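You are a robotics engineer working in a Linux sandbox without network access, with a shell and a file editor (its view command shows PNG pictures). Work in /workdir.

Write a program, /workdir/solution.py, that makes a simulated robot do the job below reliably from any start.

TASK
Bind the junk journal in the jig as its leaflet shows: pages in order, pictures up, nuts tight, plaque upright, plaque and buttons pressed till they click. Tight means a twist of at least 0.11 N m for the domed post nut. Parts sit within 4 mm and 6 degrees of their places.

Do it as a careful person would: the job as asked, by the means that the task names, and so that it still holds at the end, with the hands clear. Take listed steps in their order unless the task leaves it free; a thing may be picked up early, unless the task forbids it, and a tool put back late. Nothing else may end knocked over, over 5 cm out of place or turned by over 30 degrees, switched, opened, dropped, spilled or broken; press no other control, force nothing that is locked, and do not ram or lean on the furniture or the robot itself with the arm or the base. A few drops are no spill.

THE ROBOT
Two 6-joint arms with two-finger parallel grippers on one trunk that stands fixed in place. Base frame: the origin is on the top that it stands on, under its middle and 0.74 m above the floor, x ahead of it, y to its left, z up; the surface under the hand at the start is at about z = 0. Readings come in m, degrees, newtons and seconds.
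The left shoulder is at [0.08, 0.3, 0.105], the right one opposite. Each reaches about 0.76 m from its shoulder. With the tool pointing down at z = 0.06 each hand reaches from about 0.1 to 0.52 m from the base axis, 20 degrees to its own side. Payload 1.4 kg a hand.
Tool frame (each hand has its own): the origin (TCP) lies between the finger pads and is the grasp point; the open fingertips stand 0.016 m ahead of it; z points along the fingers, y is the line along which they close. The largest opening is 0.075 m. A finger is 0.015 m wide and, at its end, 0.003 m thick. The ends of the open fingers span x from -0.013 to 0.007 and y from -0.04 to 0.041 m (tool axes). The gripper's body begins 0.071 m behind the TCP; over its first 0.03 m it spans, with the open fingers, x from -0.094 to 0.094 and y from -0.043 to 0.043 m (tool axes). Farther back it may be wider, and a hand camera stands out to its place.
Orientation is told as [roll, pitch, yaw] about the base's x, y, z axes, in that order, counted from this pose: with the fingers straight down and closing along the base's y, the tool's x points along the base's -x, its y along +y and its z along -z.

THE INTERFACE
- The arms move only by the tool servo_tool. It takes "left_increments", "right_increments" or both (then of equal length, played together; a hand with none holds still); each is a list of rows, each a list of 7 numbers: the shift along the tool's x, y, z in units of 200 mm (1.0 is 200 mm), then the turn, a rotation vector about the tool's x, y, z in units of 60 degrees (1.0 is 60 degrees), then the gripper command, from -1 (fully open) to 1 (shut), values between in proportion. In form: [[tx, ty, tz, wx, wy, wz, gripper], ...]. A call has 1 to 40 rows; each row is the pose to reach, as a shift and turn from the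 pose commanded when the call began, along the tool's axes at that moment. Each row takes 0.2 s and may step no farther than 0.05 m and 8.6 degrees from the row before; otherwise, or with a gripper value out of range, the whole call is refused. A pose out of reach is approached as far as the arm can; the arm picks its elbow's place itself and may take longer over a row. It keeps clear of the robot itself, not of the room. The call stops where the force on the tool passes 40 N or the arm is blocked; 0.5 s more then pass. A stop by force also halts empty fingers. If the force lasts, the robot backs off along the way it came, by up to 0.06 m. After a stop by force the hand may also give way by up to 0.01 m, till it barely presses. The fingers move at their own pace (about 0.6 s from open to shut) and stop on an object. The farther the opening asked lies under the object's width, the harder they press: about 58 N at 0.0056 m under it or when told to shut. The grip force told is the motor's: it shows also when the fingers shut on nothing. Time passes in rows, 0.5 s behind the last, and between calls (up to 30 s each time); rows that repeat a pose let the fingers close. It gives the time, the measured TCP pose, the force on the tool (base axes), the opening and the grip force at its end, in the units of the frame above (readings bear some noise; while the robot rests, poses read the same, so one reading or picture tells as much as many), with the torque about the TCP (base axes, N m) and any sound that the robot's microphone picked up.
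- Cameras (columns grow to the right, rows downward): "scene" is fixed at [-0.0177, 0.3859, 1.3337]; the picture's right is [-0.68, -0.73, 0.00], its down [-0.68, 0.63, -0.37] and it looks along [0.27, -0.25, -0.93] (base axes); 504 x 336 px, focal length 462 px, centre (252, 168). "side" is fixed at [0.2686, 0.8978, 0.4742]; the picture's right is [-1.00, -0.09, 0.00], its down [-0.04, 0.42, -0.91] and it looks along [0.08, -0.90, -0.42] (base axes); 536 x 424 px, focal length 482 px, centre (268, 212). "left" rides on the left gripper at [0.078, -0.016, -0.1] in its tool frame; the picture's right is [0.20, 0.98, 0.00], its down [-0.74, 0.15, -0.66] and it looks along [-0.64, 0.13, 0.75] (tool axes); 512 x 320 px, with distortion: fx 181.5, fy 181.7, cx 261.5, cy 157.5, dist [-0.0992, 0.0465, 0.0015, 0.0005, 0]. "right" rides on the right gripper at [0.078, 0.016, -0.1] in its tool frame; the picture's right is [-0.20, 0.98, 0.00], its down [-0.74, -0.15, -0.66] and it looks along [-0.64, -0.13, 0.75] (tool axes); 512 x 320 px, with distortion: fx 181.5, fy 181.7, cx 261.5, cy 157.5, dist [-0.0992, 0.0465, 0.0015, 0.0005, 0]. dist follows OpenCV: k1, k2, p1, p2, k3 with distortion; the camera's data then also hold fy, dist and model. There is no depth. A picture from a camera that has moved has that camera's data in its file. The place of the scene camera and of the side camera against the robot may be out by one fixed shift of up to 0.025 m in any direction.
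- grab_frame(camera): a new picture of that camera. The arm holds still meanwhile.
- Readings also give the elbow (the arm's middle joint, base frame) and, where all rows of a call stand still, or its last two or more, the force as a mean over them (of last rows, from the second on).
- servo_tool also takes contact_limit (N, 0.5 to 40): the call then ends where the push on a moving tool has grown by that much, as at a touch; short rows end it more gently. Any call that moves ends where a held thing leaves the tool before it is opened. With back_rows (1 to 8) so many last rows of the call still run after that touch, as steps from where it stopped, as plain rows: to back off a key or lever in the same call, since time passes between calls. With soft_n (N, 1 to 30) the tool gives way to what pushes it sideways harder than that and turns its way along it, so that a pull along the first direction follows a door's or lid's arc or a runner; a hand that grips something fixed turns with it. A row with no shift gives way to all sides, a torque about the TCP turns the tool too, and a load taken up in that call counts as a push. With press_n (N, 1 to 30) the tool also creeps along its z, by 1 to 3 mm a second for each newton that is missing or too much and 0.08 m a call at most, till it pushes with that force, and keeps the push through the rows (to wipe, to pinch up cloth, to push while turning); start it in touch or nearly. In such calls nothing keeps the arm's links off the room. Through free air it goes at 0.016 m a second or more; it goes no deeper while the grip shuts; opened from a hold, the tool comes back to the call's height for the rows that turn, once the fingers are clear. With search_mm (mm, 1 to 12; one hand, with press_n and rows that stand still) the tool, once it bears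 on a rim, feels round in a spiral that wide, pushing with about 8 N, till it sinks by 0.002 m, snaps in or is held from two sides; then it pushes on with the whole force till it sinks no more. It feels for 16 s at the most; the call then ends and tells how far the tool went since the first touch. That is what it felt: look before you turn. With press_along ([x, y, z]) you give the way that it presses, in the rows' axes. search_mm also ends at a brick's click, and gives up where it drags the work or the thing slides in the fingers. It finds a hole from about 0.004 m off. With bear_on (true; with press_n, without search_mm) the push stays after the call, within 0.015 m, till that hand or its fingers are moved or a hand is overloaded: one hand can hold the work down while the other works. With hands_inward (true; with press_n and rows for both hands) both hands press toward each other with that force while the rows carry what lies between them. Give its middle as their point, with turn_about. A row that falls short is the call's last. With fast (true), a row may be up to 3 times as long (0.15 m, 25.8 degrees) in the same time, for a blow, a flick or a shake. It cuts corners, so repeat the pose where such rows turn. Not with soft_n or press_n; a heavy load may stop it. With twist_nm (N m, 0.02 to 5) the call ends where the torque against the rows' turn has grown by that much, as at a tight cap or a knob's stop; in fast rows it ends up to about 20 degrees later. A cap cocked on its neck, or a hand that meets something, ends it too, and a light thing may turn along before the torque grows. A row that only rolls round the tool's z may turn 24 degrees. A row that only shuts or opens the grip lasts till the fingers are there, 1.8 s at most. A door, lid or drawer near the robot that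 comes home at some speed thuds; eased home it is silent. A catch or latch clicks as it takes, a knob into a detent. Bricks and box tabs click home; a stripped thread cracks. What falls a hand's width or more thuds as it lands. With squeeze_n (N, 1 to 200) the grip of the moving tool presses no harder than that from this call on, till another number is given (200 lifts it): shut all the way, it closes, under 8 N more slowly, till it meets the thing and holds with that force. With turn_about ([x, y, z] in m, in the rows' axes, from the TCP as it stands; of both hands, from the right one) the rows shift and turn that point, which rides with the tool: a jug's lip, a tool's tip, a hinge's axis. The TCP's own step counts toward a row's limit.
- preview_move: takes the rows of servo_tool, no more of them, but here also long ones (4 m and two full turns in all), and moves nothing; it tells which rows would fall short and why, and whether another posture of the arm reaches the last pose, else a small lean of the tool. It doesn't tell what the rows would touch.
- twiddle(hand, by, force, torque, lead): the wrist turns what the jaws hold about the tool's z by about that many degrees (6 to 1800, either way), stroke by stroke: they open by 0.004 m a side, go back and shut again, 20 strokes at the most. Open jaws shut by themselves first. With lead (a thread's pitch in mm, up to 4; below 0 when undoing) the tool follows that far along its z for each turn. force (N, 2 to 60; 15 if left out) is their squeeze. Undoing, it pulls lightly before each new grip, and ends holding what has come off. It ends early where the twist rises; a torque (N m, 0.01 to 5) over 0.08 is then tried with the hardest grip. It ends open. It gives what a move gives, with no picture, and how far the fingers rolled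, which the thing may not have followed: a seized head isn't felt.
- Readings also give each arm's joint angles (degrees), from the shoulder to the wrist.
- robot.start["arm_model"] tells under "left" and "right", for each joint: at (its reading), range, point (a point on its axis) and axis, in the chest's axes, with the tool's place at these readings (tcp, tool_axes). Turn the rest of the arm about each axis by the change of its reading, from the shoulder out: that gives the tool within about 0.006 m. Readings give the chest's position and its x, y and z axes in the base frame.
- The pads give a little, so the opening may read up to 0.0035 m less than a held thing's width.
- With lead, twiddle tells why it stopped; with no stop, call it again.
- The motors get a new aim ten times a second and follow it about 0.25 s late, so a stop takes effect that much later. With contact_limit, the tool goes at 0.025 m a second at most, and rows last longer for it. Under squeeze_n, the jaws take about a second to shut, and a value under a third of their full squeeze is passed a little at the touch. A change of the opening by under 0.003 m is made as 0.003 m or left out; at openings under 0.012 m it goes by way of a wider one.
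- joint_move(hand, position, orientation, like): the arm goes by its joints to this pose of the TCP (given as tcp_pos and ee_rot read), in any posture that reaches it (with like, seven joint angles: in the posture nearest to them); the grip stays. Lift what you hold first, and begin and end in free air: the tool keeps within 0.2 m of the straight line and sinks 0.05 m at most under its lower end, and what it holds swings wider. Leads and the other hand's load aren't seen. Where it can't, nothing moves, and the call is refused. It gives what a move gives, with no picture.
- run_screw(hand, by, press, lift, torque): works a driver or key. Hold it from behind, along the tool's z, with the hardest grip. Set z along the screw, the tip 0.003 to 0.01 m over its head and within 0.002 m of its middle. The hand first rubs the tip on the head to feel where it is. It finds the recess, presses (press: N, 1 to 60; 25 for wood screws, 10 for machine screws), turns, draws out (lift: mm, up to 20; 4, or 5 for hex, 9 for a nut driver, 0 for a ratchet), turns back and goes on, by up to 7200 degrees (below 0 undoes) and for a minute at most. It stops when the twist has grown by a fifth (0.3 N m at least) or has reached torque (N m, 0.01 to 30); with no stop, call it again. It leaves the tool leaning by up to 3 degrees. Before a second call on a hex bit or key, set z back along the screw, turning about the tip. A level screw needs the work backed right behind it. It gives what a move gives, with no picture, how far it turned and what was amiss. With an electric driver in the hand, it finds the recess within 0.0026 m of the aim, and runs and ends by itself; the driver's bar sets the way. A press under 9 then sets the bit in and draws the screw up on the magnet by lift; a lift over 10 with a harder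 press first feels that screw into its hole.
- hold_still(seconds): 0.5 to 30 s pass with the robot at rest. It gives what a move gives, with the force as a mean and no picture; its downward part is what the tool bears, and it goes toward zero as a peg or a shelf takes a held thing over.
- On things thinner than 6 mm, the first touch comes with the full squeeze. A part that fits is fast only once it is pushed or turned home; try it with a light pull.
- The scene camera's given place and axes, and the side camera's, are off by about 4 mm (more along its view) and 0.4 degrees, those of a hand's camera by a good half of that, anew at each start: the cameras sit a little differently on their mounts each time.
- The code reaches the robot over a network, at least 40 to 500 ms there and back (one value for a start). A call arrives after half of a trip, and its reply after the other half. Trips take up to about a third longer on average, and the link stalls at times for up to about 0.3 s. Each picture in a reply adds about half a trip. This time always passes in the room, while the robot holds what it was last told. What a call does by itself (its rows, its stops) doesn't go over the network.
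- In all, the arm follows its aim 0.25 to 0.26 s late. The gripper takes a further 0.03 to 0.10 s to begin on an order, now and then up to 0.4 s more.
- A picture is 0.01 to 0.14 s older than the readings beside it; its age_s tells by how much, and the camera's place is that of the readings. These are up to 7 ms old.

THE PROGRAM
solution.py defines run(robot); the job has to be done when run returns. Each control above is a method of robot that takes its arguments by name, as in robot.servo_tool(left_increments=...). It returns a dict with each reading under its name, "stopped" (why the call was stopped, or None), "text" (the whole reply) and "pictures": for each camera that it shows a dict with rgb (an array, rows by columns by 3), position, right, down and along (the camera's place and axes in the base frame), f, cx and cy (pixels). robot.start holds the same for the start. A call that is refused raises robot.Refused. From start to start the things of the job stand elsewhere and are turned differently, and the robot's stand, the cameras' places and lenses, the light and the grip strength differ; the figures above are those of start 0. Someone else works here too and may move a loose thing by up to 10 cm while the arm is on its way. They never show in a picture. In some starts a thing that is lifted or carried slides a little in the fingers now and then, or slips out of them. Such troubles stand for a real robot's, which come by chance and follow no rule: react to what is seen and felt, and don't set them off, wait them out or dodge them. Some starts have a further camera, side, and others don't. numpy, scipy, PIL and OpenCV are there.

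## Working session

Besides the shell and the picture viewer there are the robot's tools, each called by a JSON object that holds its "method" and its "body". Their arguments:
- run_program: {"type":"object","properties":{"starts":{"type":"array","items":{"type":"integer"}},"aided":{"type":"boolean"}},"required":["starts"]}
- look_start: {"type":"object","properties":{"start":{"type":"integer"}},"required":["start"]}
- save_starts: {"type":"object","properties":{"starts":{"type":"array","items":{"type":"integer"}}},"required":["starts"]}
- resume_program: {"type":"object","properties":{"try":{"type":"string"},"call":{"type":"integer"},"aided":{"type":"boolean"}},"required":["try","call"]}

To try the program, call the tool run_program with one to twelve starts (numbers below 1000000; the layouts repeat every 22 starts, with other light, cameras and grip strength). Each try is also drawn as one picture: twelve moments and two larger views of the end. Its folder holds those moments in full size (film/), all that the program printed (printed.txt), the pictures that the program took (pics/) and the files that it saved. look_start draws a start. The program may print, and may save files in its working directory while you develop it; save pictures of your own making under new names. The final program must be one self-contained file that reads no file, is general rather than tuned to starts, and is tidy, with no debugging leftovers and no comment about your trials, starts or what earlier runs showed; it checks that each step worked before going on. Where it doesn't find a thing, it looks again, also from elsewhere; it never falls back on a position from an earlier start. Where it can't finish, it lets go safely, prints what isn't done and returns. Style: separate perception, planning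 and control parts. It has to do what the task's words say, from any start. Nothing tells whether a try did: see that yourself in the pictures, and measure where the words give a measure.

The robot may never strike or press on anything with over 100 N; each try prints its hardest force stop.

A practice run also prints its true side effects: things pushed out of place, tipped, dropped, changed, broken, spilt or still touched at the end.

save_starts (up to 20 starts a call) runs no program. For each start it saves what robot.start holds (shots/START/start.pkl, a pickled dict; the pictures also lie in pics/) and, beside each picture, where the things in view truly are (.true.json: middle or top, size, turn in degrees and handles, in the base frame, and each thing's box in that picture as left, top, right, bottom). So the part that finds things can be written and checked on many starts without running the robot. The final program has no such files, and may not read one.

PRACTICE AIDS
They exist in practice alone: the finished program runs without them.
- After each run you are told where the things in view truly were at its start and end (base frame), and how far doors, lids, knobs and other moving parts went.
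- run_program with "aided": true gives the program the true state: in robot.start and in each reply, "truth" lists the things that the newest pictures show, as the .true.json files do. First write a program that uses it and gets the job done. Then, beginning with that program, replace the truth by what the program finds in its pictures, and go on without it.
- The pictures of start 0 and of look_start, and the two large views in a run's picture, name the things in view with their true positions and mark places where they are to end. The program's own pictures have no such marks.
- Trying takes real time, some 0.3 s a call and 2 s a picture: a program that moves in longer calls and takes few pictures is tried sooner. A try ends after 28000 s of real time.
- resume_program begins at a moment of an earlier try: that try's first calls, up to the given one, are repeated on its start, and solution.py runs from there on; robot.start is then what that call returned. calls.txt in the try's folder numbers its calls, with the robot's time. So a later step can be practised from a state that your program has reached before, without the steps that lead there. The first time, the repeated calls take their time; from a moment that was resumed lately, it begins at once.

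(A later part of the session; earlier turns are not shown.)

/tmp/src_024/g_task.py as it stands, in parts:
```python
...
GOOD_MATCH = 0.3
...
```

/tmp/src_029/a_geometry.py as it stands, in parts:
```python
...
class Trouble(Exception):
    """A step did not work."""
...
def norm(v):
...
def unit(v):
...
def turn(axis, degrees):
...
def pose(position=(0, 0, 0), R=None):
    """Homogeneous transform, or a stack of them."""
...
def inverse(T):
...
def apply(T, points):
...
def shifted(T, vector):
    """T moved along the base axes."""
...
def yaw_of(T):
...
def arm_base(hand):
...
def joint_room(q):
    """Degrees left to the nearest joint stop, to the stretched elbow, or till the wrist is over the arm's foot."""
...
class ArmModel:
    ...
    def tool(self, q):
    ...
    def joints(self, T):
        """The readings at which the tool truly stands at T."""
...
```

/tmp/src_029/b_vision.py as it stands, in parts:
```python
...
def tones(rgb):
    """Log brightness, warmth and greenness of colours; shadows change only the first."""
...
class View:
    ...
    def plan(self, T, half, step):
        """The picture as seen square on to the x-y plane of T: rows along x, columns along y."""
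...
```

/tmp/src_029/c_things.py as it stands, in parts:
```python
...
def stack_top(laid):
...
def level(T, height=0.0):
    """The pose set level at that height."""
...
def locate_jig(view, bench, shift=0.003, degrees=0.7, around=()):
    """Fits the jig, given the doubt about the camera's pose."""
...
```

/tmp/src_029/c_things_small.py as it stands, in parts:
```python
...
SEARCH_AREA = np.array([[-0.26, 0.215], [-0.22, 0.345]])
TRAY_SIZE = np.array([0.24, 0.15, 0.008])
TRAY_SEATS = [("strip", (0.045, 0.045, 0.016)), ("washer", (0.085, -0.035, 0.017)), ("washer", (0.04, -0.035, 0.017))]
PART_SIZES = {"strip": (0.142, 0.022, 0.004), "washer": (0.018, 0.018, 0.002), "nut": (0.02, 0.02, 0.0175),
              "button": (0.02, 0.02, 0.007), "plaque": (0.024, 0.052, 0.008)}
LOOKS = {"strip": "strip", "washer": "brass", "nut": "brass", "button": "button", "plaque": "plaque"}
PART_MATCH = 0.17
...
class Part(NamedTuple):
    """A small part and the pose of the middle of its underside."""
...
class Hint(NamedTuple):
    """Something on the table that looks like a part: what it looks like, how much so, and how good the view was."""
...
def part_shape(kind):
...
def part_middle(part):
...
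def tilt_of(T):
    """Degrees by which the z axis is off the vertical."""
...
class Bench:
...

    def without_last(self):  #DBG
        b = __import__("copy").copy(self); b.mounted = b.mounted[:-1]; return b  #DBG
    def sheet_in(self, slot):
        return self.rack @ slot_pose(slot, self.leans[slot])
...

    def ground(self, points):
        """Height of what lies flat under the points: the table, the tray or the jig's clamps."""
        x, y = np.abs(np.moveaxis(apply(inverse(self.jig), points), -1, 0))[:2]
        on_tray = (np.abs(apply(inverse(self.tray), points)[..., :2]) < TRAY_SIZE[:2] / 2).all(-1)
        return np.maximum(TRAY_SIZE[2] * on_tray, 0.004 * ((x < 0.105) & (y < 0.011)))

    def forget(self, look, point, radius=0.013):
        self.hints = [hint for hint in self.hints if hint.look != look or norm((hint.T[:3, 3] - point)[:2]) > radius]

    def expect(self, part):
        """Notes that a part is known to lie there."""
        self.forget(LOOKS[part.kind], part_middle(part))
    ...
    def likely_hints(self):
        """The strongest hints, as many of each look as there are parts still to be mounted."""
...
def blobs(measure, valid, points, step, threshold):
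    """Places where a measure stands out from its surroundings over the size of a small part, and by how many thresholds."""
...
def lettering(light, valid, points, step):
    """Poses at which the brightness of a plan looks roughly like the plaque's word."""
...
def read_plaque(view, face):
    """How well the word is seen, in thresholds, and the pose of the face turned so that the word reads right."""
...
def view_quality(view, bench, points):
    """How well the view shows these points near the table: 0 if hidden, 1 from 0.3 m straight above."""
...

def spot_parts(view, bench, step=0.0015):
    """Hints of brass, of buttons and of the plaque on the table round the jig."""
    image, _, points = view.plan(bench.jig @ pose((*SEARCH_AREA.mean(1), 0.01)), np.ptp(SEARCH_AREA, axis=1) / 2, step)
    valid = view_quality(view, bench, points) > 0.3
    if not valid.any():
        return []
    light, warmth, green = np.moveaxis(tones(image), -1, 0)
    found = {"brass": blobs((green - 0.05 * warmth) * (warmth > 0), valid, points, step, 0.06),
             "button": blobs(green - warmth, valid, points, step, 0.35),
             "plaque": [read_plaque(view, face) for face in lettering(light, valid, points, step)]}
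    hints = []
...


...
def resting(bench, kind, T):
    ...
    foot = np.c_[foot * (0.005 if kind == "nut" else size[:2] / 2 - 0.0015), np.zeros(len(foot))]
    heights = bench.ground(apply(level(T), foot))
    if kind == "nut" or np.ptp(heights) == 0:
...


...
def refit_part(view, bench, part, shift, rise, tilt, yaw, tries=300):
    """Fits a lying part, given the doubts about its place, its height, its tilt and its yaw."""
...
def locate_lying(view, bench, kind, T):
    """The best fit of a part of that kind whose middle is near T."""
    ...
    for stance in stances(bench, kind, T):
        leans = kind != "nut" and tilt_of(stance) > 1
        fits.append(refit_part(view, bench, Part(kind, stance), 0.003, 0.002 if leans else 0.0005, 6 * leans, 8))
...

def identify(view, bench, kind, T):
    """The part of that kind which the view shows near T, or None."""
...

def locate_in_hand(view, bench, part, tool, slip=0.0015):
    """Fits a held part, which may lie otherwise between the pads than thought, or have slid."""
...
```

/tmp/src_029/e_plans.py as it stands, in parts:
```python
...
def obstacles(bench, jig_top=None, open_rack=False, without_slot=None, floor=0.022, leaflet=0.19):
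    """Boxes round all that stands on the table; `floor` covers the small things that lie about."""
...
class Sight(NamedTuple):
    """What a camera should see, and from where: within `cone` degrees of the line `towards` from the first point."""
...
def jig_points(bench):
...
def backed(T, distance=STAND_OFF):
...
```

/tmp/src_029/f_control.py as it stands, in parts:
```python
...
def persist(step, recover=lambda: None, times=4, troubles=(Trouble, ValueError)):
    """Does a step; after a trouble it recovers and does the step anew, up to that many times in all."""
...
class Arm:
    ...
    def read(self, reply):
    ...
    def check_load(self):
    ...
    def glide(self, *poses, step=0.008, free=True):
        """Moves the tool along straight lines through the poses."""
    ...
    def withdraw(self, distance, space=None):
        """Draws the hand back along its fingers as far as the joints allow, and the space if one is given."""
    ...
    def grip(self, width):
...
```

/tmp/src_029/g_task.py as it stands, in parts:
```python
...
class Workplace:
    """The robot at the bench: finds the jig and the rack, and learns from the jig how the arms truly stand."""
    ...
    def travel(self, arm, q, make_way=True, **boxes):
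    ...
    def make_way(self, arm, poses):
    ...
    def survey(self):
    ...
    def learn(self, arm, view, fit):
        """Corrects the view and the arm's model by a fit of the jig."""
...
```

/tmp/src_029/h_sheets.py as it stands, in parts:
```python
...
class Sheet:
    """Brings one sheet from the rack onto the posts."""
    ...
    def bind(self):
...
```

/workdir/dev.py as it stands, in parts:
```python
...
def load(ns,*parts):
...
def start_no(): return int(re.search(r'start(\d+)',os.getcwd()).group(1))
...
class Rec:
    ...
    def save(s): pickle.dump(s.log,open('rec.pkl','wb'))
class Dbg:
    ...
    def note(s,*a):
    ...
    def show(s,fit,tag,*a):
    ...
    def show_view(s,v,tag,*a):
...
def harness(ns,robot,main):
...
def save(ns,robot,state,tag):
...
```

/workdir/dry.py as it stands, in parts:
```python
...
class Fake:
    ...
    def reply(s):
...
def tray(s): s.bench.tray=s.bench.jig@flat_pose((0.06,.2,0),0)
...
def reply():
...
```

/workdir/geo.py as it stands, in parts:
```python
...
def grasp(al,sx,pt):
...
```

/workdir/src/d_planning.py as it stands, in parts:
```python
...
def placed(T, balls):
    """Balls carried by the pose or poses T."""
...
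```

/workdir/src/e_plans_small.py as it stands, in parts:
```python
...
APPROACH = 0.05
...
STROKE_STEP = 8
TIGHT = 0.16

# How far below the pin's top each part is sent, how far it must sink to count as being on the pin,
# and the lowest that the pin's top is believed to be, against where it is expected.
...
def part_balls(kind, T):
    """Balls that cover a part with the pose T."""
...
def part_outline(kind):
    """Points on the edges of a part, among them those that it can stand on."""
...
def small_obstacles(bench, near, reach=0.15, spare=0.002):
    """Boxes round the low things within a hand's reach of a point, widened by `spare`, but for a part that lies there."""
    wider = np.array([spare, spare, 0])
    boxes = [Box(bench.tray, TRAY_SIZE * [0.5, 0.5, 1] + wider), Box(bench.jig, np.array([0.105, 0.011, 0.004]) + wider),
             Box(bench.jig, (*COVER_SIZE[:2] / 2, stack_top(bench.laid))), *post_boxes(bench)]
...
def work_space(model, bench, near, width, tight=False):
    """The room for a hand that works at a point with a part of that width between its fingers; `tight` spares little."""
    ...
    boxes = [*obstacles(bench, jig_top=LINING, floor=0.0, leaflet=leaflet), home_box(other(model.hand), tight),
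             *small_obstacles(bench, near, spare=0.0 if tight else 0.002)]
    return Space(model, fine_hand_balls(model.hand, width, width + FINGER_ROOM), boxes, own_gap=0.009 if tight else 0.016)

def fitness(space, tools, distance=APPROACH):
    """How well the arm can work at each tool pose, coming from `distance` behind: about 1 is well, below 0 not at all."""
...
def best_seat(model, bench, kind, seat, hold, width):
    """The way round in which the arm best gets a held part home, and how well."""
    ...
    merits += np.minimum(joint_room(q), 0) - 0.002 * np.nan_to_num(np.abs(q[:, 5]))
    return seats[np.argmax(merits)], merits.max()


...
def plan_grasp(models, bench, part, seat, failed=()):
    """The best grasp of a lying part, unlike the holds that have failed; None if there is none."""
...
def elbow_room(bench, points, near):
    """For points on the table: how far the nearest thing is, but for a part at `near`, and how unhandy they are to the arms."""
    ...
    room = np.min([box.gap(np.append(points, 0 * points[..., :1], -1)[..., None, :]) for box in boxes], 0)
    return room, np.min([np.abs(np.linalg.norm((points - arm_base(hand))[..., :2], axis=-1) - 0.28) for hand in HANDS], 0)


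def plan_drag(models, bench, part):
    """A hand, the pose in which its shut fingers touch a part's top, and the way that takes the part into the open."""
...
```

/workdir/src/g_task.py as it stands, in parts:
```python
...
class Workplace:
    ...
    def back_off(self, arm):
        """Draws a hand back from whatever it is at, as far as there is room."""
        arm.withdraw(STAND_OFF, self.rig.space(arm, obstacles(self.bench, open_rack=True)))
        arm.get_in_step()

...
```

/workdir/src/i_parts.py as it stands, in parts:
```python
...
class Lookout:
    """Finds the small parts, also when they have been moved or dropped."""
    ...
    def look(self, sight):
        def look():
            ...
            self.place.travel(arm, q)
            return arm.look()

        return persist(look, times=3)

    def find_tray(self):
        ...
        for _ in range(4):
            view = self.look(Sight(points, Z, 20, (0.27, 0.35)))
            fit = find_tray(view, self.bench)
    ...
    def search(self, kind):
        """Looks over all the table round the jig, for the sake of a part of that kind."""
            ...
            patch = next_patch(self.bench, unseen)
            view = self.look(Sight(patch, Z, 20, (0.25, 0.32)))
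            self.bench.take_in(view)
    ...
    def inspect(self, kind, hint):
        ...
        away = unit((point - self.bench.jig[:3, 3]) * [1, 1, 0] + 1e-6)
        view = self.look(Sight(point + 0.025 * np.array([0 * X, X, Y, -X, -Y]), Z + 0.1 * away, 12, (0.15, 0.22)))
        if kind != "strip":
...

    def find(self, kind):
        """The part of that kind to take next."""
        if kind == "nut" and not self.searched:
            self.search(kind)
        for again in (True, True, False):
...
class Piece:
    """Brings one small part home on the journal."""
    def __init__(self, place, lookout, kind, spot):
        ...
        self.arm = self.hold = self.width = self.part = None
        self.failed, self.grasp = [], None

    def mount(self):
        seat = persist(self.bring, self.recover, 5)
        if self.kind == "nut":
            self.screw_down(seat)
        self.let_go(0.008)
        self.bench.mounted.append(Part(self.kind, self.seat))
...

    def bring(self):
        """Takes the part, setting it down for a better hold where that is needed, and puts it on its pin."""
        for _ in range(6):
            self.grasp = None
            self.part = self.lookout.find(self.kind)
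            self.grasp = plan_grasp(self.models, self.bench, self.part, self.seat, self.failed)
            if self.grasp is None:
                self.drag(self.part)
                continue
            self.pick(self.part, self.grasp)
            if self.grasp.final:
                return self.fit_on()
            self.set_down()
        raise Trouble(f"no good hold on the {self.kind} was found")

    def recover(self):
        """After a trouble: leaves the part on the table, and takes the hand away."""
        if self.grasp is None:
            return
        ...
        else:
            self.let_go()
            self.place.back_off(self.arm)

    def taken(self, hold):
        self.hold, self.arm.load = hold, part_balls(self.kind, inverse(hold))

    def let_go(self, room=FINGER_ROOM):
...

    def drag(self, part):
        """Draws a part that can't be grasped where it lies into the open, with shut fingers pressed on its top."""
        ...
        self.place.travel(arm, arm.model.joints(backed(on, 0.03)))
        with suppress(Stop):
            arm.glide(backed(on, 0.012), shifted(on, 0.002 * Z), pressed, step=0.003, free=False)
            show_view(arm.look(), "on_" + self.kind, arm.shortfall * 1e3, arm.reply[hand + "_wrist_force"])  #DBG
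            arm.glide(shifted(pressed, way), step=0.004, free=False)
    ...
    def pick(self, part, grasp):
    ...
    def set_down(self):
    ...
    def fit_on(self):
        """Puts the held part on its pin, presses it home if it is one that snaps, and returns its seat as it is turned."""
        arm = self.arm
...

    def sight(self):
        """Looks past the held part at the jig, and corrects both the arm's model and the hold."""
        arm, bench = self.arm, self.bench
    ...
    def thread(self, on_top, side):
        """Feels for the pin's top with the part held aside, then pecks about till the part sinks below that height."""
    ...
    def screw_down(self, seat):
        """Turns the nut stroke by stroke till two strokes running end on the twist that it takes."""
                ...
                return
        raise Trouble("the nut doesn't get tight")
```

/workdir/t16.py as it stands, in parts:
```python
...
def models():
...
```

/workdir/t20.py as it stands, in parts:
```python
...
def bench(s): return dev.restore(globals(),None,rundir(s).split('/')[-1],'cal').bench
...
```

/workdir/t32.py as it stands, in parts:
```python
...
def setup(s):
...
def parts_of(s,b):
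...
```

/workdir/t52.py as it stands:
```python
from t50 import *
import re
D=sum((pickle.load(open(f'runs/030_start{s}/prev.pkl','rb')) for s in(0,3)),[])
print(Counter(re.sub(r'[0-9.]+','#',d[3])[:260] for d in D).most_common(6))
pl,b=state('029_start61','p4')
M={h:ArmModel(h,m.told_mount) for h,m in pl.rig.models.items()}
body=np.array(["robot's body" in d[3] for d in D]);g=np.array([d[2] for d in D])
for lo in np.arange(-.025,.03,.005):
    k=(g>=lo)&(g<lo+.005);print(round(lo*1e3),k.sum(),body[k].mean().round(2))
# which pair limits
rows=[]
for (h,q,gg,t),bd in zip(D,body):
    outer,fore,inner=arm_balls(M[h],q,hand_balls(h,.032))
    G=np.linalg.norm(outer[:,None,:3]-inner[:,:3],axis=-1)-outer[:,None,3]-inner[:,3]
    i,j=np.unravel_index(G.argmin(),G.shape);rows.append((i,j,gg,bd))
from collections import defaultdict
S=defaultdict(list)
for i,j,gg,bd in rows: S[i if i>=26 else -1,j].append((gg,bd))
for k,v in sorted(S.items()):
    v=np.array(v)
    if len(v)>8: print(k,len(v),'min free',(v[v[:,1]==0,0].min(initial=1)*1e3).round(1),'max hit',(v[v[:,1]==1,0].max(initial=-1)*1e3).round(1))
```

```bash
cd /workdir && cp -r src /tmp/src_031 && python - <<'E'
import re
def sub(path,old,new,count=1):
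    s=open(path).read();assert s.count(old)>=1,(path,old[:60]);assert count==0 or s.count(old)==count,(path,old[:60],s.count(old))
    open(path,'w').write(s.replace(old,new))
def swap(path,head,new):
    """replace a top-level function or a method that starts with `head`"""
    s=open(path).read();i=s.index(head);ind=len(head)-len(head.lstrip())
    m=re.compile(r'\n\n(?=\n\S)' if ind==0 else r'\n(?=\n    [a-z@])|\n(?=\n\n\S)|\n\Z').search(s,i)
    end=m.start() if m else len(s.rstrip('\n'))
    open(path,'w').write(s[:i]+new.strip('\n')+s[end:])
open('ed.py','w').write('''import re
def sub(path,old,new,count=1):
    path='/workdir/src/'+path
    s=open(path).read();assert s.count(old)==count,(path,old[:60],s.count(old))
    open(path,'w').write(s.replace(old,new))
def swap(path,head,new):
    """replace a top-level function or a method that starts with `head`"""
    path='/workdir/src/'+path
    s=open(path).read();assert s.count(head)==1,(head,s.count(head));i=s.index(head);ind=len(head)-len(head.lstrip())
    m=re.compile(r'\\n\\n(?=\\n\\S)' if ind==0 else r'\\n(?=\\n    [a-z@])|\\n(?=\\n\\n\\S)|\\n\\Z').search(s,i)
    end=m.start() if m else len(s.rstrip('\\n'))
    open(path,'w').write(s[:i]+new.strip('\\n')+s[end:])
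''')
E
python - <<'E'
from ed import *
C='c_things_small.py';P='e_plans_small.py';I='i_parts.py';G='g_task.py'
# ---------- perception
sub(C,'''    def without_last(self):  #DBG
        b = __import__("copy").copy(self); b.mounted = b.mounted[:-1]; return b  #DBG
''','')
swap(C,'    def ground(self, points):','''
    def ground(self, points):
        """Height of what lies flat under the points: the table, the tray, the jig's clamps, or the journal in the jig."""
        def over(T, size):
            return (np.abs(apply(inverse(T), points)[..., :2]) < np.array(size[:2]) / 2).all(-1)

        low = [TRAY_SIZE[2] * over(self.tray, TRAY_SIZE), CLAMP_SIZE[2] * over(self.jig, CLAMP_SIZE)]
        high = [LINING * over(self.jig, JIG_SIZE), stack_top(self.laid) * over(self.jig, COVER_SIZE)]
        high += [(T[2, 3] + PART_SIZES[kind][2]) * over(T, PART_SIZES[kind]) for kind, T in self.mounted if kind == "strip"]
        return np.maximum(np.max(low, 0), np.max(high, 0) * (points[..., 2] > JIG_SIZE[2] - 0.005))
''')
sub(C,'TRAY_SIZE = np.array([0.24, 0.15, 0.008])\n','TRAY_SIZE = np.array([0.24, 0.15, 0.008])\nCLAMP_SIZE = np.array([0.21, 0.022, 0.004])\n')
sub(P,'Box(bench.jig, np.array([0.105, 0.011, 0.004]) + wider)','Box(bench.jig, CLAMP_SIZE * [0.5, 0.5, 1] + wider)')
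sub(C,'heights = bench.ground(apply(level(T), foot))','heights = bench.ground(apply(level(T, T[2, 3]), foot))')
swap(C,'def spot_parts(view, bench, step=0.0015):','''
def spot_parts(view, bench, on_journal=False, step=0.0015):
    """Hints of brass, of buttons and of the plaque on the table round the jig, or else on the journal."""
    base, area = (stack_top(bench.laid), np.outer(JIG_SIZE[:2], (-0.5, 0.5))) if on_journal else (0.0, SEARCH_AREA)
    image, _, points = view.plan(bench.jig @ pose((*area.mean(1), base + 0.01)), np.ptp(area, axis=1) / 2, step)
    valid = view_quality(view, bench, points) > 0.3
    if not valid.any():
        return []
    light, warmth, green = np.moveaxis(tones(image), -1, 0)
    found = {"brass": blobs((green - 0.05 * warmth) * (warmth > 0), valid, points, step, 0.06),
             "button": blobs(green - warmth, valid, points, step, 0.35),
             "plaque": [read_plaque(view, face) for face in lettering(light, valid, points, step)]}
    if on_journal:
        found["brass"] += blobs(-light, valid, points, step, 0.15)
    hints = []
    for look, places in found.items():
        for strength, T in (place for place in places if place[0] > 1):
            ray = view.eye - T[:3, 3]
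            raised = shifted(T, ray / ray[2] * (bench.ground(T[:3, 3]) - base))
            hints.append(Hint(look, strength, raised, float(view_quality(view, bench, T[None, :3, 3])[0])))
    return hints
''')
sub(C,'''def locate_in_hand(''','''def find_on_journal(view, bench, kind):
    """A part of that kind which has fallen on the journal, or None."""
    fixed = np.array([*apply(bench.jig, POSTS), *(part.T[:3, 3] for part in bench.mounted if part.kind != "strip")])
    hints = [hint for hint in spot_parts(view, bench, on_journal=True)
             if hint.look == LOOKS[kind] and np.linalg.norm((fixed - hint.T[:3, 3])[:, :2], axis=1).min() > 0.011]
    fits = [locate_lying(view, bench, kind, hint.T) for hint in hints]
    for fit in fits: show(fit, "stray_" + kind, round(tilt_of(fit.T)), (fit.T - bench.jig)[:3, 3] * 1e3)  #DBG
    best = int(np.argmax([fit.match for fit in fits] + [PART_MATCH + 0.08]))
    return identify(view, bench, kind, hints[best].T) if best < len(fits) else None


def is_home(view, bench, part):
    """Whether the view shows the part on its seat."""
    jig = locate_jig(view, bench, around=[(part.T, part_shape(part.kind))])
    if jig.match > GOOD_MATCH - 0.08:
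        view.T = bench.jig @ inverse(jig.T) @ view.T
    fit = refit_part(view, bench, part, 0.001, 0.0007, 0, 1.5)
    show(fit, "home_" + part.kind)  #DBG
    return fit.match > PART_MATCH - 0.02


def locate_in_hand(''')
sub(C,'leans = kind != "nut" and tilt_of(stance) > 1','leans = kind != "nut" and (tilt_of(stance) > 1 or stance[2, 3] > LINING)')
# ---------- planning
sub(P,'''             *small_obstacles(bench, near, spare=0.0 if tight else 0.002)]
''','''             *small_obstacles(bench, near, spare=0.0 if tight else 0.002), *[TRUNK_ROOM] * (not tight)]
''')
sub(P,'TIGHT = 0.16\n','TIGHT = 0.16\nTRUNK_ROOM = Box(pose((-0.1, 0, 0.58)), (0.157, 0.045, 0.5))\n')
sub(P,'''    return room, np.min([np.abs(np.linalg.norm((points - arm_base(hand))[..., :2], axis=-1) - 0.28) for hand in HANDS], 0)''',
'''    reach = np.min([np.abs(np.linalg.norm((points - arm_base(hand))[..., :2], axis=-1) - 0.28) for hand in HANDS], 0)
    return room, reach + np.maximum(0.15 - points[..., 0], 0)''')
swap(P,'def plan_drag(models, bench, part):','''
def plan_shove(models, bench, part):
    """A hand, the pose of its shut fingers behind a part, and the way along which they push it into the open."""
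    middle, outline = part_middle(part), apply(part.T, part_outline(part.kind))
    foot = np.array([*middle[:2], outline[:, 2].min() + 0.002])
    ways = np.array([length * turn(Z, angle) @ X for length in (0.03, 0.05) for angle in range(0, 360, 15)])
    room, reach = elbow_room(bench, foot + np.linspace(0, ways, 8), middle)
    worth = 25 * np.minimum(room[-1], 0.05) - 8 * reach[-1] - 200 * np.maximum(min(room[0, 0], 0.012) - room.min(0), 0)
    attitudes = Rotation.random(3000, random_state=0).as_matrix()
    upright = pose(R=attitudes[attitudes[:, 2, 2] < -0.6])
    tips = placed(upright, np.vstack([TIP_BALLS[:8], TIP_BALLS[:8] * [1, -1, 1, 1]]))
    ends = np.c_[tips[:, :4, :2].mean(1), (tips[..., 2] - tips[..., 3]).min(1)]
    choices = []
    for hand, model in models.items():
        space = work_space(model, bench, middle, 0.0, tight=True)
        for k in np.argsort(-worth)[:24]:
            along = unit(ways[k])
            behind = ((tips[..., :3] - ends[:, None]) @ along + tips[..., 3]).max(1) - ((outline - middle) @ along).min() + 0.004
            tools = shifted(upright, foot - ends - behind[:, None] * along)
            tools = tools[(np.abs(tools[:, :3, 1] @ along) > 0.6) & (tools[:, :3, 2] @ along > -0.25)]
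            merits = np.minimum(fitness(space, tools, 0.03), fitness(space, shifted(tools, ways[k]), 0.03))
            merits = np.where(merits > 0, merits + np.abs(tools[:, :3, 1] @ along), -np.inf)
            choices.append((worth[k] + merits.max(), hand, tools[np.argmax(merits)], ways[k]))
    merit, *choice = max(choices, key=lambda choice: choice[0])
    if merit == -np.inf:
        raise Trouble(f"no hand can get at the {part.kind} where it lies")
    return choice
''')
# ---------- task
sub(G,'''        arm.withdraw(STAND_OFF, self.rig.space(arm, obstacles(self.bench, open_rack=True)))
''','''        with suppress(Stop):
            arm.withdraw(STAND_OFF, self.rig.space(arm, obstacles(self.bench, open_rack=True)))
''')
sub(I,'''    def find(self, kind):
        """The part of that kind to take next."""
        if kind == "nut" and not self.searched:
''','''    def look_at_journal(self):
        """A picture of the journal from straight above, the camera's pose fixed by the jig."""
        arm, view = self.look(Sight(jig_points(self.bench), Z, 10, (0.17, 0.22)))
        fit = locate_jig(view, self.bench)
        if fit.match > GOOD_MATCH - 0.08:
            self.place.learn(arm, view, fit)
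        return view

    def find(self, kind, lost=False):
        """The part of that kind to take next; one that was `lost` is first looked for on the journal."""
        for _ in range(2 * lost):
            part = find_on_journal(self.look_at_journal(), self.bench, kind)
            if part is not None:
                return part
        if kind == "nut" and not self.searched:
''')
sub(I,'            return arm.look()\n\n        return persist(look, times=3)','            return arm, arm.look()\n\n        return persist(look, times=3)')
sub(I,'view = self.look(Sight(points, Z, 20, (0.27, 0.35)))','_, view = self.look(Sight(points, Z, 20, (0.27, 0.35)))')
sub(I,'view = self.look(Sight(patch, Z, 20, (0.25, 0.32)))','_, view = self.look(Sight(patch, Z, 20, (0.25, 0.32)))')
sub(I,'view = self.look(Sight(point + 0.025','_, view = self.look(Sight(point + 0.025')
sub(I,'self.failed, self.grasp = [], None','self.failed, self.grasp, self.lost = [], None, False')
swap(I,'    def mount(self):','''
    def mount(self):
        persist(self.bring, lambda: persist(self.recover, times=3), 8)
        self.bench.mounted.append(Part(self.kind, self.seat))
''')
swap(I,'    def bring(self):','''
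    def bring(self):
        """Takes the part, setting it down for a better hold where that is needed, and puts it on its pin."""
        for _ in range(7):
            self.grasp = None
            self.part = self.lookout.find(self.kind, self.lost)
            self.lost = self.part.T[2, 3] > JIG_SIZE[2]
            self.grasp = plan_grasp(self.models, self.bench, self.part, self.seat, self.failed)
            if self.grasp is None:
                self.shove(self.part)
                continue
            self.pick(self.part, self.grasp)
            if self.grasp.final:
                self.fit_on()
                return self.leave_home()
            self.set_down()
        raise Trouble(f"no good hold on the {self.kind} was found")
''')
swap(I,'    def drag(self, part):','''
    def shove(self, part):
        """Pushes a part that can't be grasped where it lies into the open, with shut fingers."""
        hand, behind, way = plan_shove(self.models, self.bench, part)
        arm, end = self.place.arms[hand], shifted(behind, way)
        note("shove", hand, behind[:3, 2].round(2), behind[:3, 1].round(2), way)  #DBG
        arm.grip(0.0)
        self.place.make_way(arm, [backed(behind, 0.03), behind, end])
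        self.place.travel(arm, arm.model.joints(backed(behind, 0.03)))
        with suppress(Stop):
            arm.glide(backed(behind, 0.012))
            arm.glide(behind, behind, step=0.003, free=False)
            show_view(arm.look(), "behind_" + self.kind, arm.shortfall * 1e3, arm.reply[hand + "_wrist_force"])  #DBG
            arm.glide(end, step=0.002, free=False)
        self.bench.forget(LOOKS[self.kind], part_middle(part))
        self.bench.expect(Part(self.kind, shifted(part.T, (arm.tool - behind)[:3, 3] * [1, 1, 0] - 0.004 * unit(way))))
        show_view(arm.look(), "shoved_" + self.kind, arm.shortfall * 1e3, arm.reply[hand + "_wrist_force"])  #DBG
        clear = shifted(arm.tool, 0.003 * (Z - unit(way)))
        arm.glide(clear, backed(clear, 0.03), free=False)
''')
sub(I,'''        self.hold, self.arm.load = hold, part_balls(self.kind, inverse(hold))
''','''        self.hold, self.arm.load, self.lost = hold, part_balls(self.kind, inverse(hold)), True
''')
sub(I,'''        self.let_go()
        self.bench.expect(Part(self.kind, T))
''','''        self.let_go()
        self.bench.expect(Part(self.kind, T))
        self.lost = False
''')
sub(I,'''        """Puts the held part on its pin, presses it home if it is one that snaps, and returns its seat as it is turned."""''',
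'''        """Puts the held part on its pin, and presses or screws it home if it is one that snaps or has a thread."""''')
sub(I,'''                return seat
            arm.glide(shifted(arm.tool, 0.008''','''                return self.screw_down(seat) if self.kind == "nut" else None
            arm.glide(shifted(arm.tool, 0.008''')
sub(I,'''    def sight(self):
''','''    def leave_home(self):
        """Lets the part go, and checks by sight that it is on its seat."""
        self.let_go(0.008)
        with suppress(Stop):
            self.arm.withdraw(APPROACH)
        looks = [lambda: self.arm.look(fine=True), *[self.lookout.look_at_journal] * 3]
        if not any(is_home(look(), self.bench, Part(self.kind, self.seat)) for look in looks):
            raise Trouble(f"the {self.kind} isn't on its seat")

    def sight(self):
''')
E
sed -n '/def recover/,/def shove/p' src/i_parts.py; sed -i 's/plan_drag/plan_shove/g' t53.py t51.py; cat t53.py | head -40
```

```text
    def recover(self):
        """After a trouble: leaves the part on the table, and takes the hand away."""
        if self.grasp is None:
            return
        self.failed.append(self.grasp.hold)
        if self.hold is not None and self.arm.holding:
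            self.arm.glide(shifted(self.arm.tool, 0.02 * Z), free=False)
            self.set_down()
        else:
            self.let_go()
            self.place.back_off(self.arm)

    def taken(self, hold):
        self.hold, self.arm.load, self.lost = hold, part_balls(self.kind, inverse(hold)), True

    def let_go(self, room=FINGER_ROOM):
        self.arm.grip(self.width + room)
        self.hold, self.arm.load = None, NO_BALLS

    def shove(self, part):
from t51 import *
def chain(pl,b,part):
    M=pl.rig.models;kind=part.kind;seat=seat_for(b,kind);t=''
    for it in range(6):
        g=plan_grasp(M,b,part,seat)
        if g is None:
            try: h,on,way=plan_shove(M,b,part)
            except Trouble: return t+'NODRAG'
            t+=f'[drag {h[0]} z{on[:3,2].round(2)} {way[:2].round(2)}]';part=Part(kind,shifted(part.T,way));continue
        tool=part.T@g.hold.T;tip=apply(g.hold.T,.016*Z)
        t+=f'[{g.hold.hand[0]} z{tool[:3,2].round(2)} tip{(tip*1e3).round(1)} w{g.width}'
        if g.final: return t+' FINAL]'
        try: T=plan_set_down(M,b,part,g,seat)
        except Trouble: return t+'NODOWN'
        t+=f'>t{tilt_of(T):.0f} {T[:2,3].round(2)}]';part=Part(kind,level(T) if tilt_of(T)<45 else T)
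    return t+'LONG'
if __name__=='__main__':
    pl,b=state('029_start61','p4');t0=time.time()
    for n in(163,168):
        part=Part('nut',dev.unfit(globals(),f'runs/029_start61/f/{n}.pkl').T);b.forget('brass',part_middle(part),.08);print(chain(pl,b,part),time.time()-t0)
    for lay,run,kind,T in sum((pickle.load(open(f'/tmp/bad{k}.pkl','rb')) for k in(0,1)),[]):
        pl,b=state(run,'p4');fixup(pl);b.hints=[h for h in b.likely_hints() if apart(h.T,T)[0]>.04]
        print(lay,kind,T[:2,3].round(3),chain(pl,b,Part(kind,T)),flush=True)
```

```bash
cd /workdir && python - <<'E'
from ed import *
sub('i_parts.py','''        raise Trouble("the nut doesn't get tight")''','''        self.let_go(0.008)
        raise Trouble("the nut doesn't get tight")''')
E
time python t53.py 2>&1 | sed -e 's/  */ /g' -e 's/tip\[[^]]*\] w[0-9.]*//g' -e 's/ z\[[^]]*\]//g' | cut -c1-150; cat t32.py | head -30
```

```text
[l >t90 [0.26 0.42]][l >t15 [0.24 0.46]][l  FINAL] 7.711700201034546
[drag l [ 0.02 -0.03]][l >t90 [0.15 0.03]][l >t15 [ 0.15 -0.03]][l  FINAL] 19.35393762588501
0 plaque [0.119 0.286] [drag l [ 0.01 -0.03]][drag r [0.03 0.04]][l  FINAL]
0 plaque [0.14 0.303] [l  FINAL]
6 button [ 0.343 -0.38 ] [r  FINAL]
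10 button [0.119 0.348] [l  FINAL]
18 button [ 0.46 -0.052] NODRAG
20 button [0.392 0.001] [l  FINAL]
3 button [0.144 0.315] NODRAG
3 plaque [0.403 0.475] [drag l [-0.05 0. ]][drag l [-0.05 0. ]][drag l [-0.03 0. ]][drag l [ 0.05 -0.01]][l  FINAL]
7 button [ 0.201 -0.214] [r  FINAL]
7 button [ 0.137 -0.256] [drag r [ 0.05 -0.01]][r  FINAL]
7 button [ 0.128 -0.323] [drag r [-0.01 -0.03]]NODRAG
9 plaque [0.138 0.323] [drag l [ 0.03 -0.02]][l  FINAL]
15 plaque [ 0.141 -0.313] [drag l [ 0.01 -0.03]][r >t0 [ 0.19 -0.05]][r  FINAL]
17 nut [0.12 0.355] NODRAG
17 nut [0.116 0.338] NODRAG
21 button [0.217 0.175] [l  FINAL]
from t24 import *
from t28 import mkbench
import time
O=pickle.load(open('hints_all.pkl','rb'))
def setup(s):
    pl=dev.restore(globals(),None,rundir(s).split('/')[-1],'cal');b=pl.bench;b.mounted=[];b.tray=O[s][0];b.laid=list(LEAFLET_ORDER);b.leans={};b.hints=[]
    for h in sorted((Hint(*h) for h in O[s][1]),key=lambda h:-h.strength):
        if all(apart(h.T,k.T)[0]>.015 for k in b.hints if k.look==h.look): b.hints.append(h)
    return pl,b
def parts_of(s,b):
    P=list(b.tray_parts())
    for look,kind,n in(('brass','nut',2),('plaque','plaque',1),('button','button',2)):
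        H=[h for h in b.hints if h.look==look and all(norm((h.T-p.T)[:2,3])>.01 for p in b.tray_parts())][:n]
        for h in H:
            T=resting(b,kind,h.T)
            for d in data:
                if d[0]==s and d[2]=='s' and norm((d[4]-h.T)[:2,3])<.015: T=locate_lying(d[3],b,'nut',h.T).T;break
            P.append(Part(kind,T))
    return P
if __name__=='__main__':
  for s in ([int(a) for a in sys.argv[1:]] or STARTS):
    pl,b=setup(s);M=pl.rig.models;txt=[];t0=time.time()
    for part,(kind,spot) in zip(parts_of(s,b),PART_ORDER):
        assert kind==part.kind
        seat=seat_of(b,kind,spot);t=f'{kind[0]}:'
        for it in range(4):
            try: g=plan_grasp(M,b,part,seat)
            except Trouble: t+=f'NOGRASP{(part.T-b.jig)[:2,3].round(2)}';break
            tool=part.T@g.hold.T;tip=apply(g.hold.T,.016*Z)
            b.hints=[h for h in b.hints if norm(h.T[:2,3]-part_middle(part)[:2])>.011]
real	1m36.542s
user	1m35.632s
sys	0m0.798s
```

```bash
cd /workdir && python - <<'E'
from ed import *
sub('e_plans_small.py','for length in (0.03, 0.05) for angle','for length in (0.02, 0.045) for angle')
sub('e_plans_small.py','        for k in np.argsort(-worth)[:24]:\n            along = unit(ways[k])','        for way, value in zip(ways, worth):\n            along = unit(way)')
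sub('e_plans_small.py','fitness(space, shifted(tools, ways[k]), 0.03))','fitness(space, shifted(tools, way), 0.03))')
sub('e_plans_small.py','choices.append((worth[k] + merits.max(), hand, tools[np.argmax(merits)], ways[k]))','choices.append((value + merits.max(), hand, tools[np.argmax(merits)], way))')
sub('e_plans_small.py','tools = tools[(np.abs(tools[:, :3, 1] @ along) > 0.6) & (tools[:, :3, 2] @ along > -0.25)]','tools = tools[tools[:, :3, 2] @ along > -0.4]')
sub('e_plans_small.py','merits + np.abs(tools[:, :3, 1] @ along), -np.inf)','merits + 2 * np.abs(tools[:, :3, 1] @ along), -np.inf)')
sub('e_plans_small.py','Rotation.random(3000, random_state=0).as_matrix()\n    upright','Rotation.random(2000, random_state=0).as_matrix()\n    upright')
E
(time python t53.py 2>&1 | sed -e 's/  */ /g' -e 's/tip\[[^]]*\] w[0-9.]*//g' -e 's/ z\[[^]]*\]//g' | cut -c1-150 | grep drag -i) & sed -n '30,50p' t32.py; wait
```

```text
            b.hints=[h for h in b.hints if norm(h.T[:2,3]-part_middle(part)[:2])>.011]
            if g.final: t+=f'{g.hold.hand[0]}{tip[2]*1e3:.0f}'+(f'a{norm(tip[:2])*1e3:.0f}' if norm(tip[:2])>1e-4 else '')+('W' if g.width>.04 else '')+(f'L{np.degrees(np.arcsin(-tool[2,0])):.0f}' if abs(tool[2,0])>.05 else '')+f'({best_seat(M[g.hold.hand],b,kind,seat,g.hold.T,g.width)[1]:.1f})';break
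            t+=f'[t{tilt_of(part.T):.0f} {g.hold.hand[0]} lean{np.degrees(np.arcsin(-tool[2,0])):.0f} z{tip[2]*1e3:.0f}'
            try: T=plan_set_down(M,b,part,g,seat)
            except Trouble: t+='NODOWN';break
            t+=f'>t{tilt_of(T):.0f} z{T[2,3]*1e3:.0f} {(T-b.jig)[:2,3].round(2)}]';part=Part(kind,level(T) if tilt_of(T)<45 else T)
        b.mounted.append(Part(kind,seat));txt.append(t)
    print(s,*txt,f'{time.time()-t0:.0f}s')
[drag l [ 0.01 -0.01]][l >t90 [0.21 0.46]][l >t10 [0.25 0.45]][l  FINAL] 19.946004152297974
0 plaque [0.119 0.286] [drag l [ 0.01 -0.04]][drag r [0.01 0.02]][l  FINAL]
18 button [ 0.46 -0.052] NODRAG
3 button [0.144 0.315] [drag r [0.02 0.04]][l  FINAL]
3 plaque [0.403 0.475] [drag l [-0.04 0. ]][drag l [-0.04 0. ]][drag l [-0.04 -0.01]][l  FINAL]
7 button [ 0.137 -0.256] [drag r [ 0.02 -0.01]][r  FINAL]
7 button [ 0.128 -0.323] [drag r [-0.01 -0.01]]NODRAG
9 plaque [0.138 0.323] [drag l [-0.01 0.02]][drag l [ 0.01 -0.02]][drag l [-0.01 0.02]][drag l [ 0.01 -0.02]][drag l [-0.01 0.02]][drag l [-0. -0.02]]
15 plaque [ 0.141 -0.313] [drag r [0.01 0.01]][drag l [ 0.03 -0.03]][r  FINAL]
17 nut [0.12 0.355] [drag l [ 0.01 -0.02]][drag l [-0.01 0.02]][drag l [ 0.01 -0.02]][drag l [-0.01 0.02]][drag l [ 0.01 -0.02]][drag l [-0.01 0.02]]L
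17 nut [0.116 0.338] NODRAG
real	2m58.784s
user	2m57.721s
sys	0m0.742s
```

```bash
cd /workdir && python - <<'E'
from ed import *
sub('e_plans_small.py','for length in (0.02, 0.045) for angle','for length in (0.03, 0.05) for angle')
sub('e_plans_small.py','choices.append((value + merits.max(), hand','choices.append((value + 0.3 * merits.max(), hand')
s=open('/workdir/t32.py').read()
s=s.replace("""            try: g=plan_grasp(M,b,part,seat)
            except Trouble: t+=f'NOGRASP{(part.T-b.jig)[:2,3].round(2)}';break""","""            g=plan_grasp(M,b,part,seat)
            if g is None:
                h,on,way=plan_shove(M,b,part);t+=f'SHOVE{way[:2].round(2)}';b.forget(LOOKS[kind],part_middle(part));part=Part(kind,shifted(part.T,way));continue""").replace("for it in range(4)","for it in range(6)").replace("M=pl.rig.models;txt","M=pl.rig.models;txt")
open('/workdir/t32.py','w').write(s)
E
grep -n "def fixup" -A6 t51.py | head -12; grep -n "^STARTS" t2*.py | cut -c1-200
```

```text
8:def fixup(pl):
9-    for m in pl.rig.models.values():
10-        if not hasattr(m,'pinch_middle'): m.pinch_middle,m.pinch_weight=0.,8.
11-def free_at(b,kind,T):
12-    pts=apply(T,part_outline(kind));bl=np.c_[pts,np.full(len(pts),.004)]
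13-    boxes=[Box(b.jig,JIG_SIZE*[.5,.5,1]),Box(b.rack,RACK_SIZE*[.5,.5,1]),Box(b.tray,TRAY_SIZE*[.5,.5,3]),Box(b.jig,(.105,.011,.03))]+[Box(pose(arm_base(h)*[1,1,0]),(.037,.1,.05)) for h in HANDS]+[Box(pose(),(.05,.05,.06))]
14-    rel=(T-b.jig)[:3,3]
t20.py:4:STARTS=[0,1,2,3,4,5,28,7,8,10,11,12,13,14,15,16,17,18,19,20,21]
```

```bash
cd /workdir && export OPENBLAS_NUM_THREADS=1; (python t32.py 0 1 2 3 4 5 28 7 8 10 11 > /tmp/o1 2>&1 & python t32.py 12 13 14 15 16 17 18 19 20 21 > /tmp/o2 2>&1; wait); cat /tmp/o1 /tmp/o2 | sed -E 's/ lean[-0-9]* z[-0-9]*//g; s/ z[-0-9]* \[[^]]*\]//g; s/\((0\.[4-9]|1\.[0-9])\)//g' | cut -c1-160
```

```text
0 s:l-3 w:l-3 w:l-3 n:l3 n:l3 p:l2a0L8 b:l2 b:l2 16s
1 s:l-3 w:l-3 w:l-3 n:l3 n:l3 p:l2a0L8 b:r2a0L8 b:l2 18s
2 s:l-3a1L8 w:l-3 w:l-2a0L8 n:l3 n:[t90 l>t90][t90 l>t20]l3(0.3) p:[t16 l>t0]l2a0L8 b:l2a0L-7 b:l2a0L-7 24s
3 s:l-3 w:l-3 w:l-3 n:l3 n:l3 p:l2 b:l2a0L-15 b:l2 16s
4 s:l-3 w:l-3 w:l-3 n:l3 n:l3 p:l2a0L8 b:[t43 l>t10]l2 b:l2 19s
5 s:l-3 w:l-3 w:l-3 n:l3 n:l3 p:l2a0WL8 b:l2 b:l2 15s
28 s:r-3a1L8 w:r-2a0L8 w:r-3 n:r3 n:r3 p:r2a15L8 b:r2 b:r2 14s
7 s:r-3 w:r-3 w:r-3 n:r3 n:r3 p:r2 b:r2 b:r2a0L-7 15s
8 s:l-3 w:l-3 w:l-3 n:l3 n:l3 p:l2a3 b:l2a3L-15 b:l2 14s
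10 s:l-3 w:l-3 w:l-3 n:l3 n:l3 p:l2a0L8 b:l2a0L-7 b:l2 15s
11 s:l-3 w:l-3 w:l-3 n:l3 n:l3 p:[t16 l>t0]l2a0L8 b:l2a0L-7 b:l2 20s
12 s:l-3 w:l-3 w:l-3 n:l3 n:l3 p:l2a0L8 b:l2a0L8 b:l2 16s
13 s:l-3 w:l-3 w:l-3 n:l3 n:l3 p:[t0 r>t0]l2a0L8 b:l2 b:l2 22s
14 s:r-3a1L8 w:r-2a0L8 w:r-2a0L8 n:r3 n:r3(0.3) p:r2a0L8 b:r2a0L-7 b:r2 15s
15 s:r-3a1L8 w:r-3 w:r-2a0L8 n:r3 n:r3 p:r5W b:r2 b:r4a0L30 15s
16 s:l-3 w:l-3 w:l-3 n:l3 n:l3 p:[t13 l>t0]l2a0L8 b:l2 b:l2 22s
17 s:l-3 w:l-3 w:l-3 n:[t90 l>t90][t90 l>t15]l3 n:l3 p:l3a0WL17 b:l2 b:l2 22s
18 s:l-3 w:l-3 w:l-3 n:l3 n:l3 p:l2W b:l2 b:l2 15s
19 s:l-3 w:l-3 w:l-3 n:l3 n:l3 p:l2a0WL8(0.3) b:r2a0L8 b:l2 15s
20 s:l-3 w:l-3 w:l-3 n:l3 n:l3 p:[t0 l>t0]l2 b:l2 b:[t17 l>t0]l2 29s
21 s:l-3 w:l-3 w:l-3 n:l3 n:l3 p:[t14 l>t0]l2 b:SHOVE[0.05 0.  ]l2 b:l2 29s
```

```bash
cd /workdir && cat > t57.py <<'E'
from t32 import *
pl,b=setup(21);M=pl.rig.models;P=parts_of(21,b);part=P[6];print(part.T.round(3),b.jig[:2,3],b.tray[:2,3],yaw_of(b.tray))
print([(h.look,h.T[:2,3].round(3).tolist(),round(h.strength,1)) for h in b.likely_hints()])
E
python t57.py; grep -E "lying_button|grasp button" runs/029_start65/log.txt | cut -c1-150
cat > stub_drop.py <<'E'
import os;os.environ['OPENBLAS_NUM_THREADS']='1'
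import sys;sys.path.insert(0,'/workdir')
import dev
DEV={}
dev.load(globals());cv2.setNumThreads(1)
N=dev.start_no() if 'start' in os.getcwd() else 0
rng=np.random.default_rng(N)
LEAFLET_ORDER[:]=['cover']
real_plan_grasp=plan_grasp
FORCE=[0]
def plan_grasp(*a):
    if FORCE[0]:
        FORCE[0]-=1;return None
    return real_plan_grasp(*a)
class Test(Piece):
    drops=0
    def screw_down(self,seat): self.seat=self.arm.tool@inverse(self.hold)
    def fit_on(self):
        arm=self.arm
        if not self.drops: return Piece.fit_on(self)
        self.drops-=1
        seat = best_seat(arm.model, self.bench, self.kind, self.seat, self.hold, self.width)[0]
        T=seat.copy();T[:3,3]=apply(self.bench.jig,np.array([rng.uniform(-.05,.05),rng.uniform(-.035,.025),POST_TOP+.02]))
        q=arm.model.joints(T@self.hold)
        if not joint_room(q)>0: T=shifted(seat,(POST_TOP+.02-seat[2,3])*Z-.012*Y);q=arm.model.joints(T@self.hold)
        self.place.travel(arm,q);arm.glide(shifted(T,-.015*Z)@self.hold)
        note('DROP',self.kind,(T[:3,3]-self.bench.jig[:3,3])*1e3)
        arm.grip(self.width+0.004);arm.grip(0.0)
        arm.check_load()
def main(robot):
    place=Workplace(robot);place.survey()
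    Sheet(place,'cover').bind()
    lookout=Lookout(place);lookout.find_tray()
    for n,(kind,spot) in enumerate(PART_ORDER):
        dev.save(globals(),robot,lookout,f'p{n}')
        FORCE[0]=int(n in (3,5,6) and N%22!=17)
        p=Test(place,lookout,kind,spot);p.drops=int(n in (1,2,3,4,5,6))
        note('=====',kind)
        try: p.mount()
        except (Trouble,ValueError) as t:
            note('GAVE UP',kind,t);print(kind,'FAILED',t)
            try: p.recover()
            except Exception as e: note('recover failed',e)
_print=print
def print(*a,**k):
    if a and str(a[0]).startswith('again'): return
    _print(*a,**k)
def run(robot): dev.harness(globals(),robot,main)
E
cp stub_drop.py solution.py
```

```text
[[1.    0.    0.    0.149]
 [0.    1.    0.    0.201]
 [0.    0.    1.    0.   ]
 [0.    0.    0.    1.   ]] [0.3232 0.1413] [0.303  0.3664] 3.126756001897841
[('brass', [0.232, 0.225], np.float32(2.4)), ('brass', [0.475, 0.159], np.float32(2.2)), ('brass', [0.345, 0.33], np.float32(2.0)), ('brass', [0.391, 0.337], np.float32(1.9)), ('button', [0.149, 0.201], np.float32(2.3)), ('button', [0.152, 0.184], np.float32(2.1)), ('plaque', [0.212, 0.157], 1.8)]
[891 2033s c91] #192 lying_button match 0.47/28 d [0.8 3.8 0. ] [0. 0. 0.] 0 [147.6 193.5   0. ]
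[891 2033s c93] grasp button left True tip [0.  0.  1.5] tool z [ 0.  0. -1.]
[916 2079s c95] #198 lying_button match 0.60/27 d [-1.5  2.   0. ] [0. 0. 0.] 0 [479.8 325.2   0. ]
[916 2079s c96] grasp button left True tip [0.  0.  1.5] tool z [ 0.  0. -1.]
```

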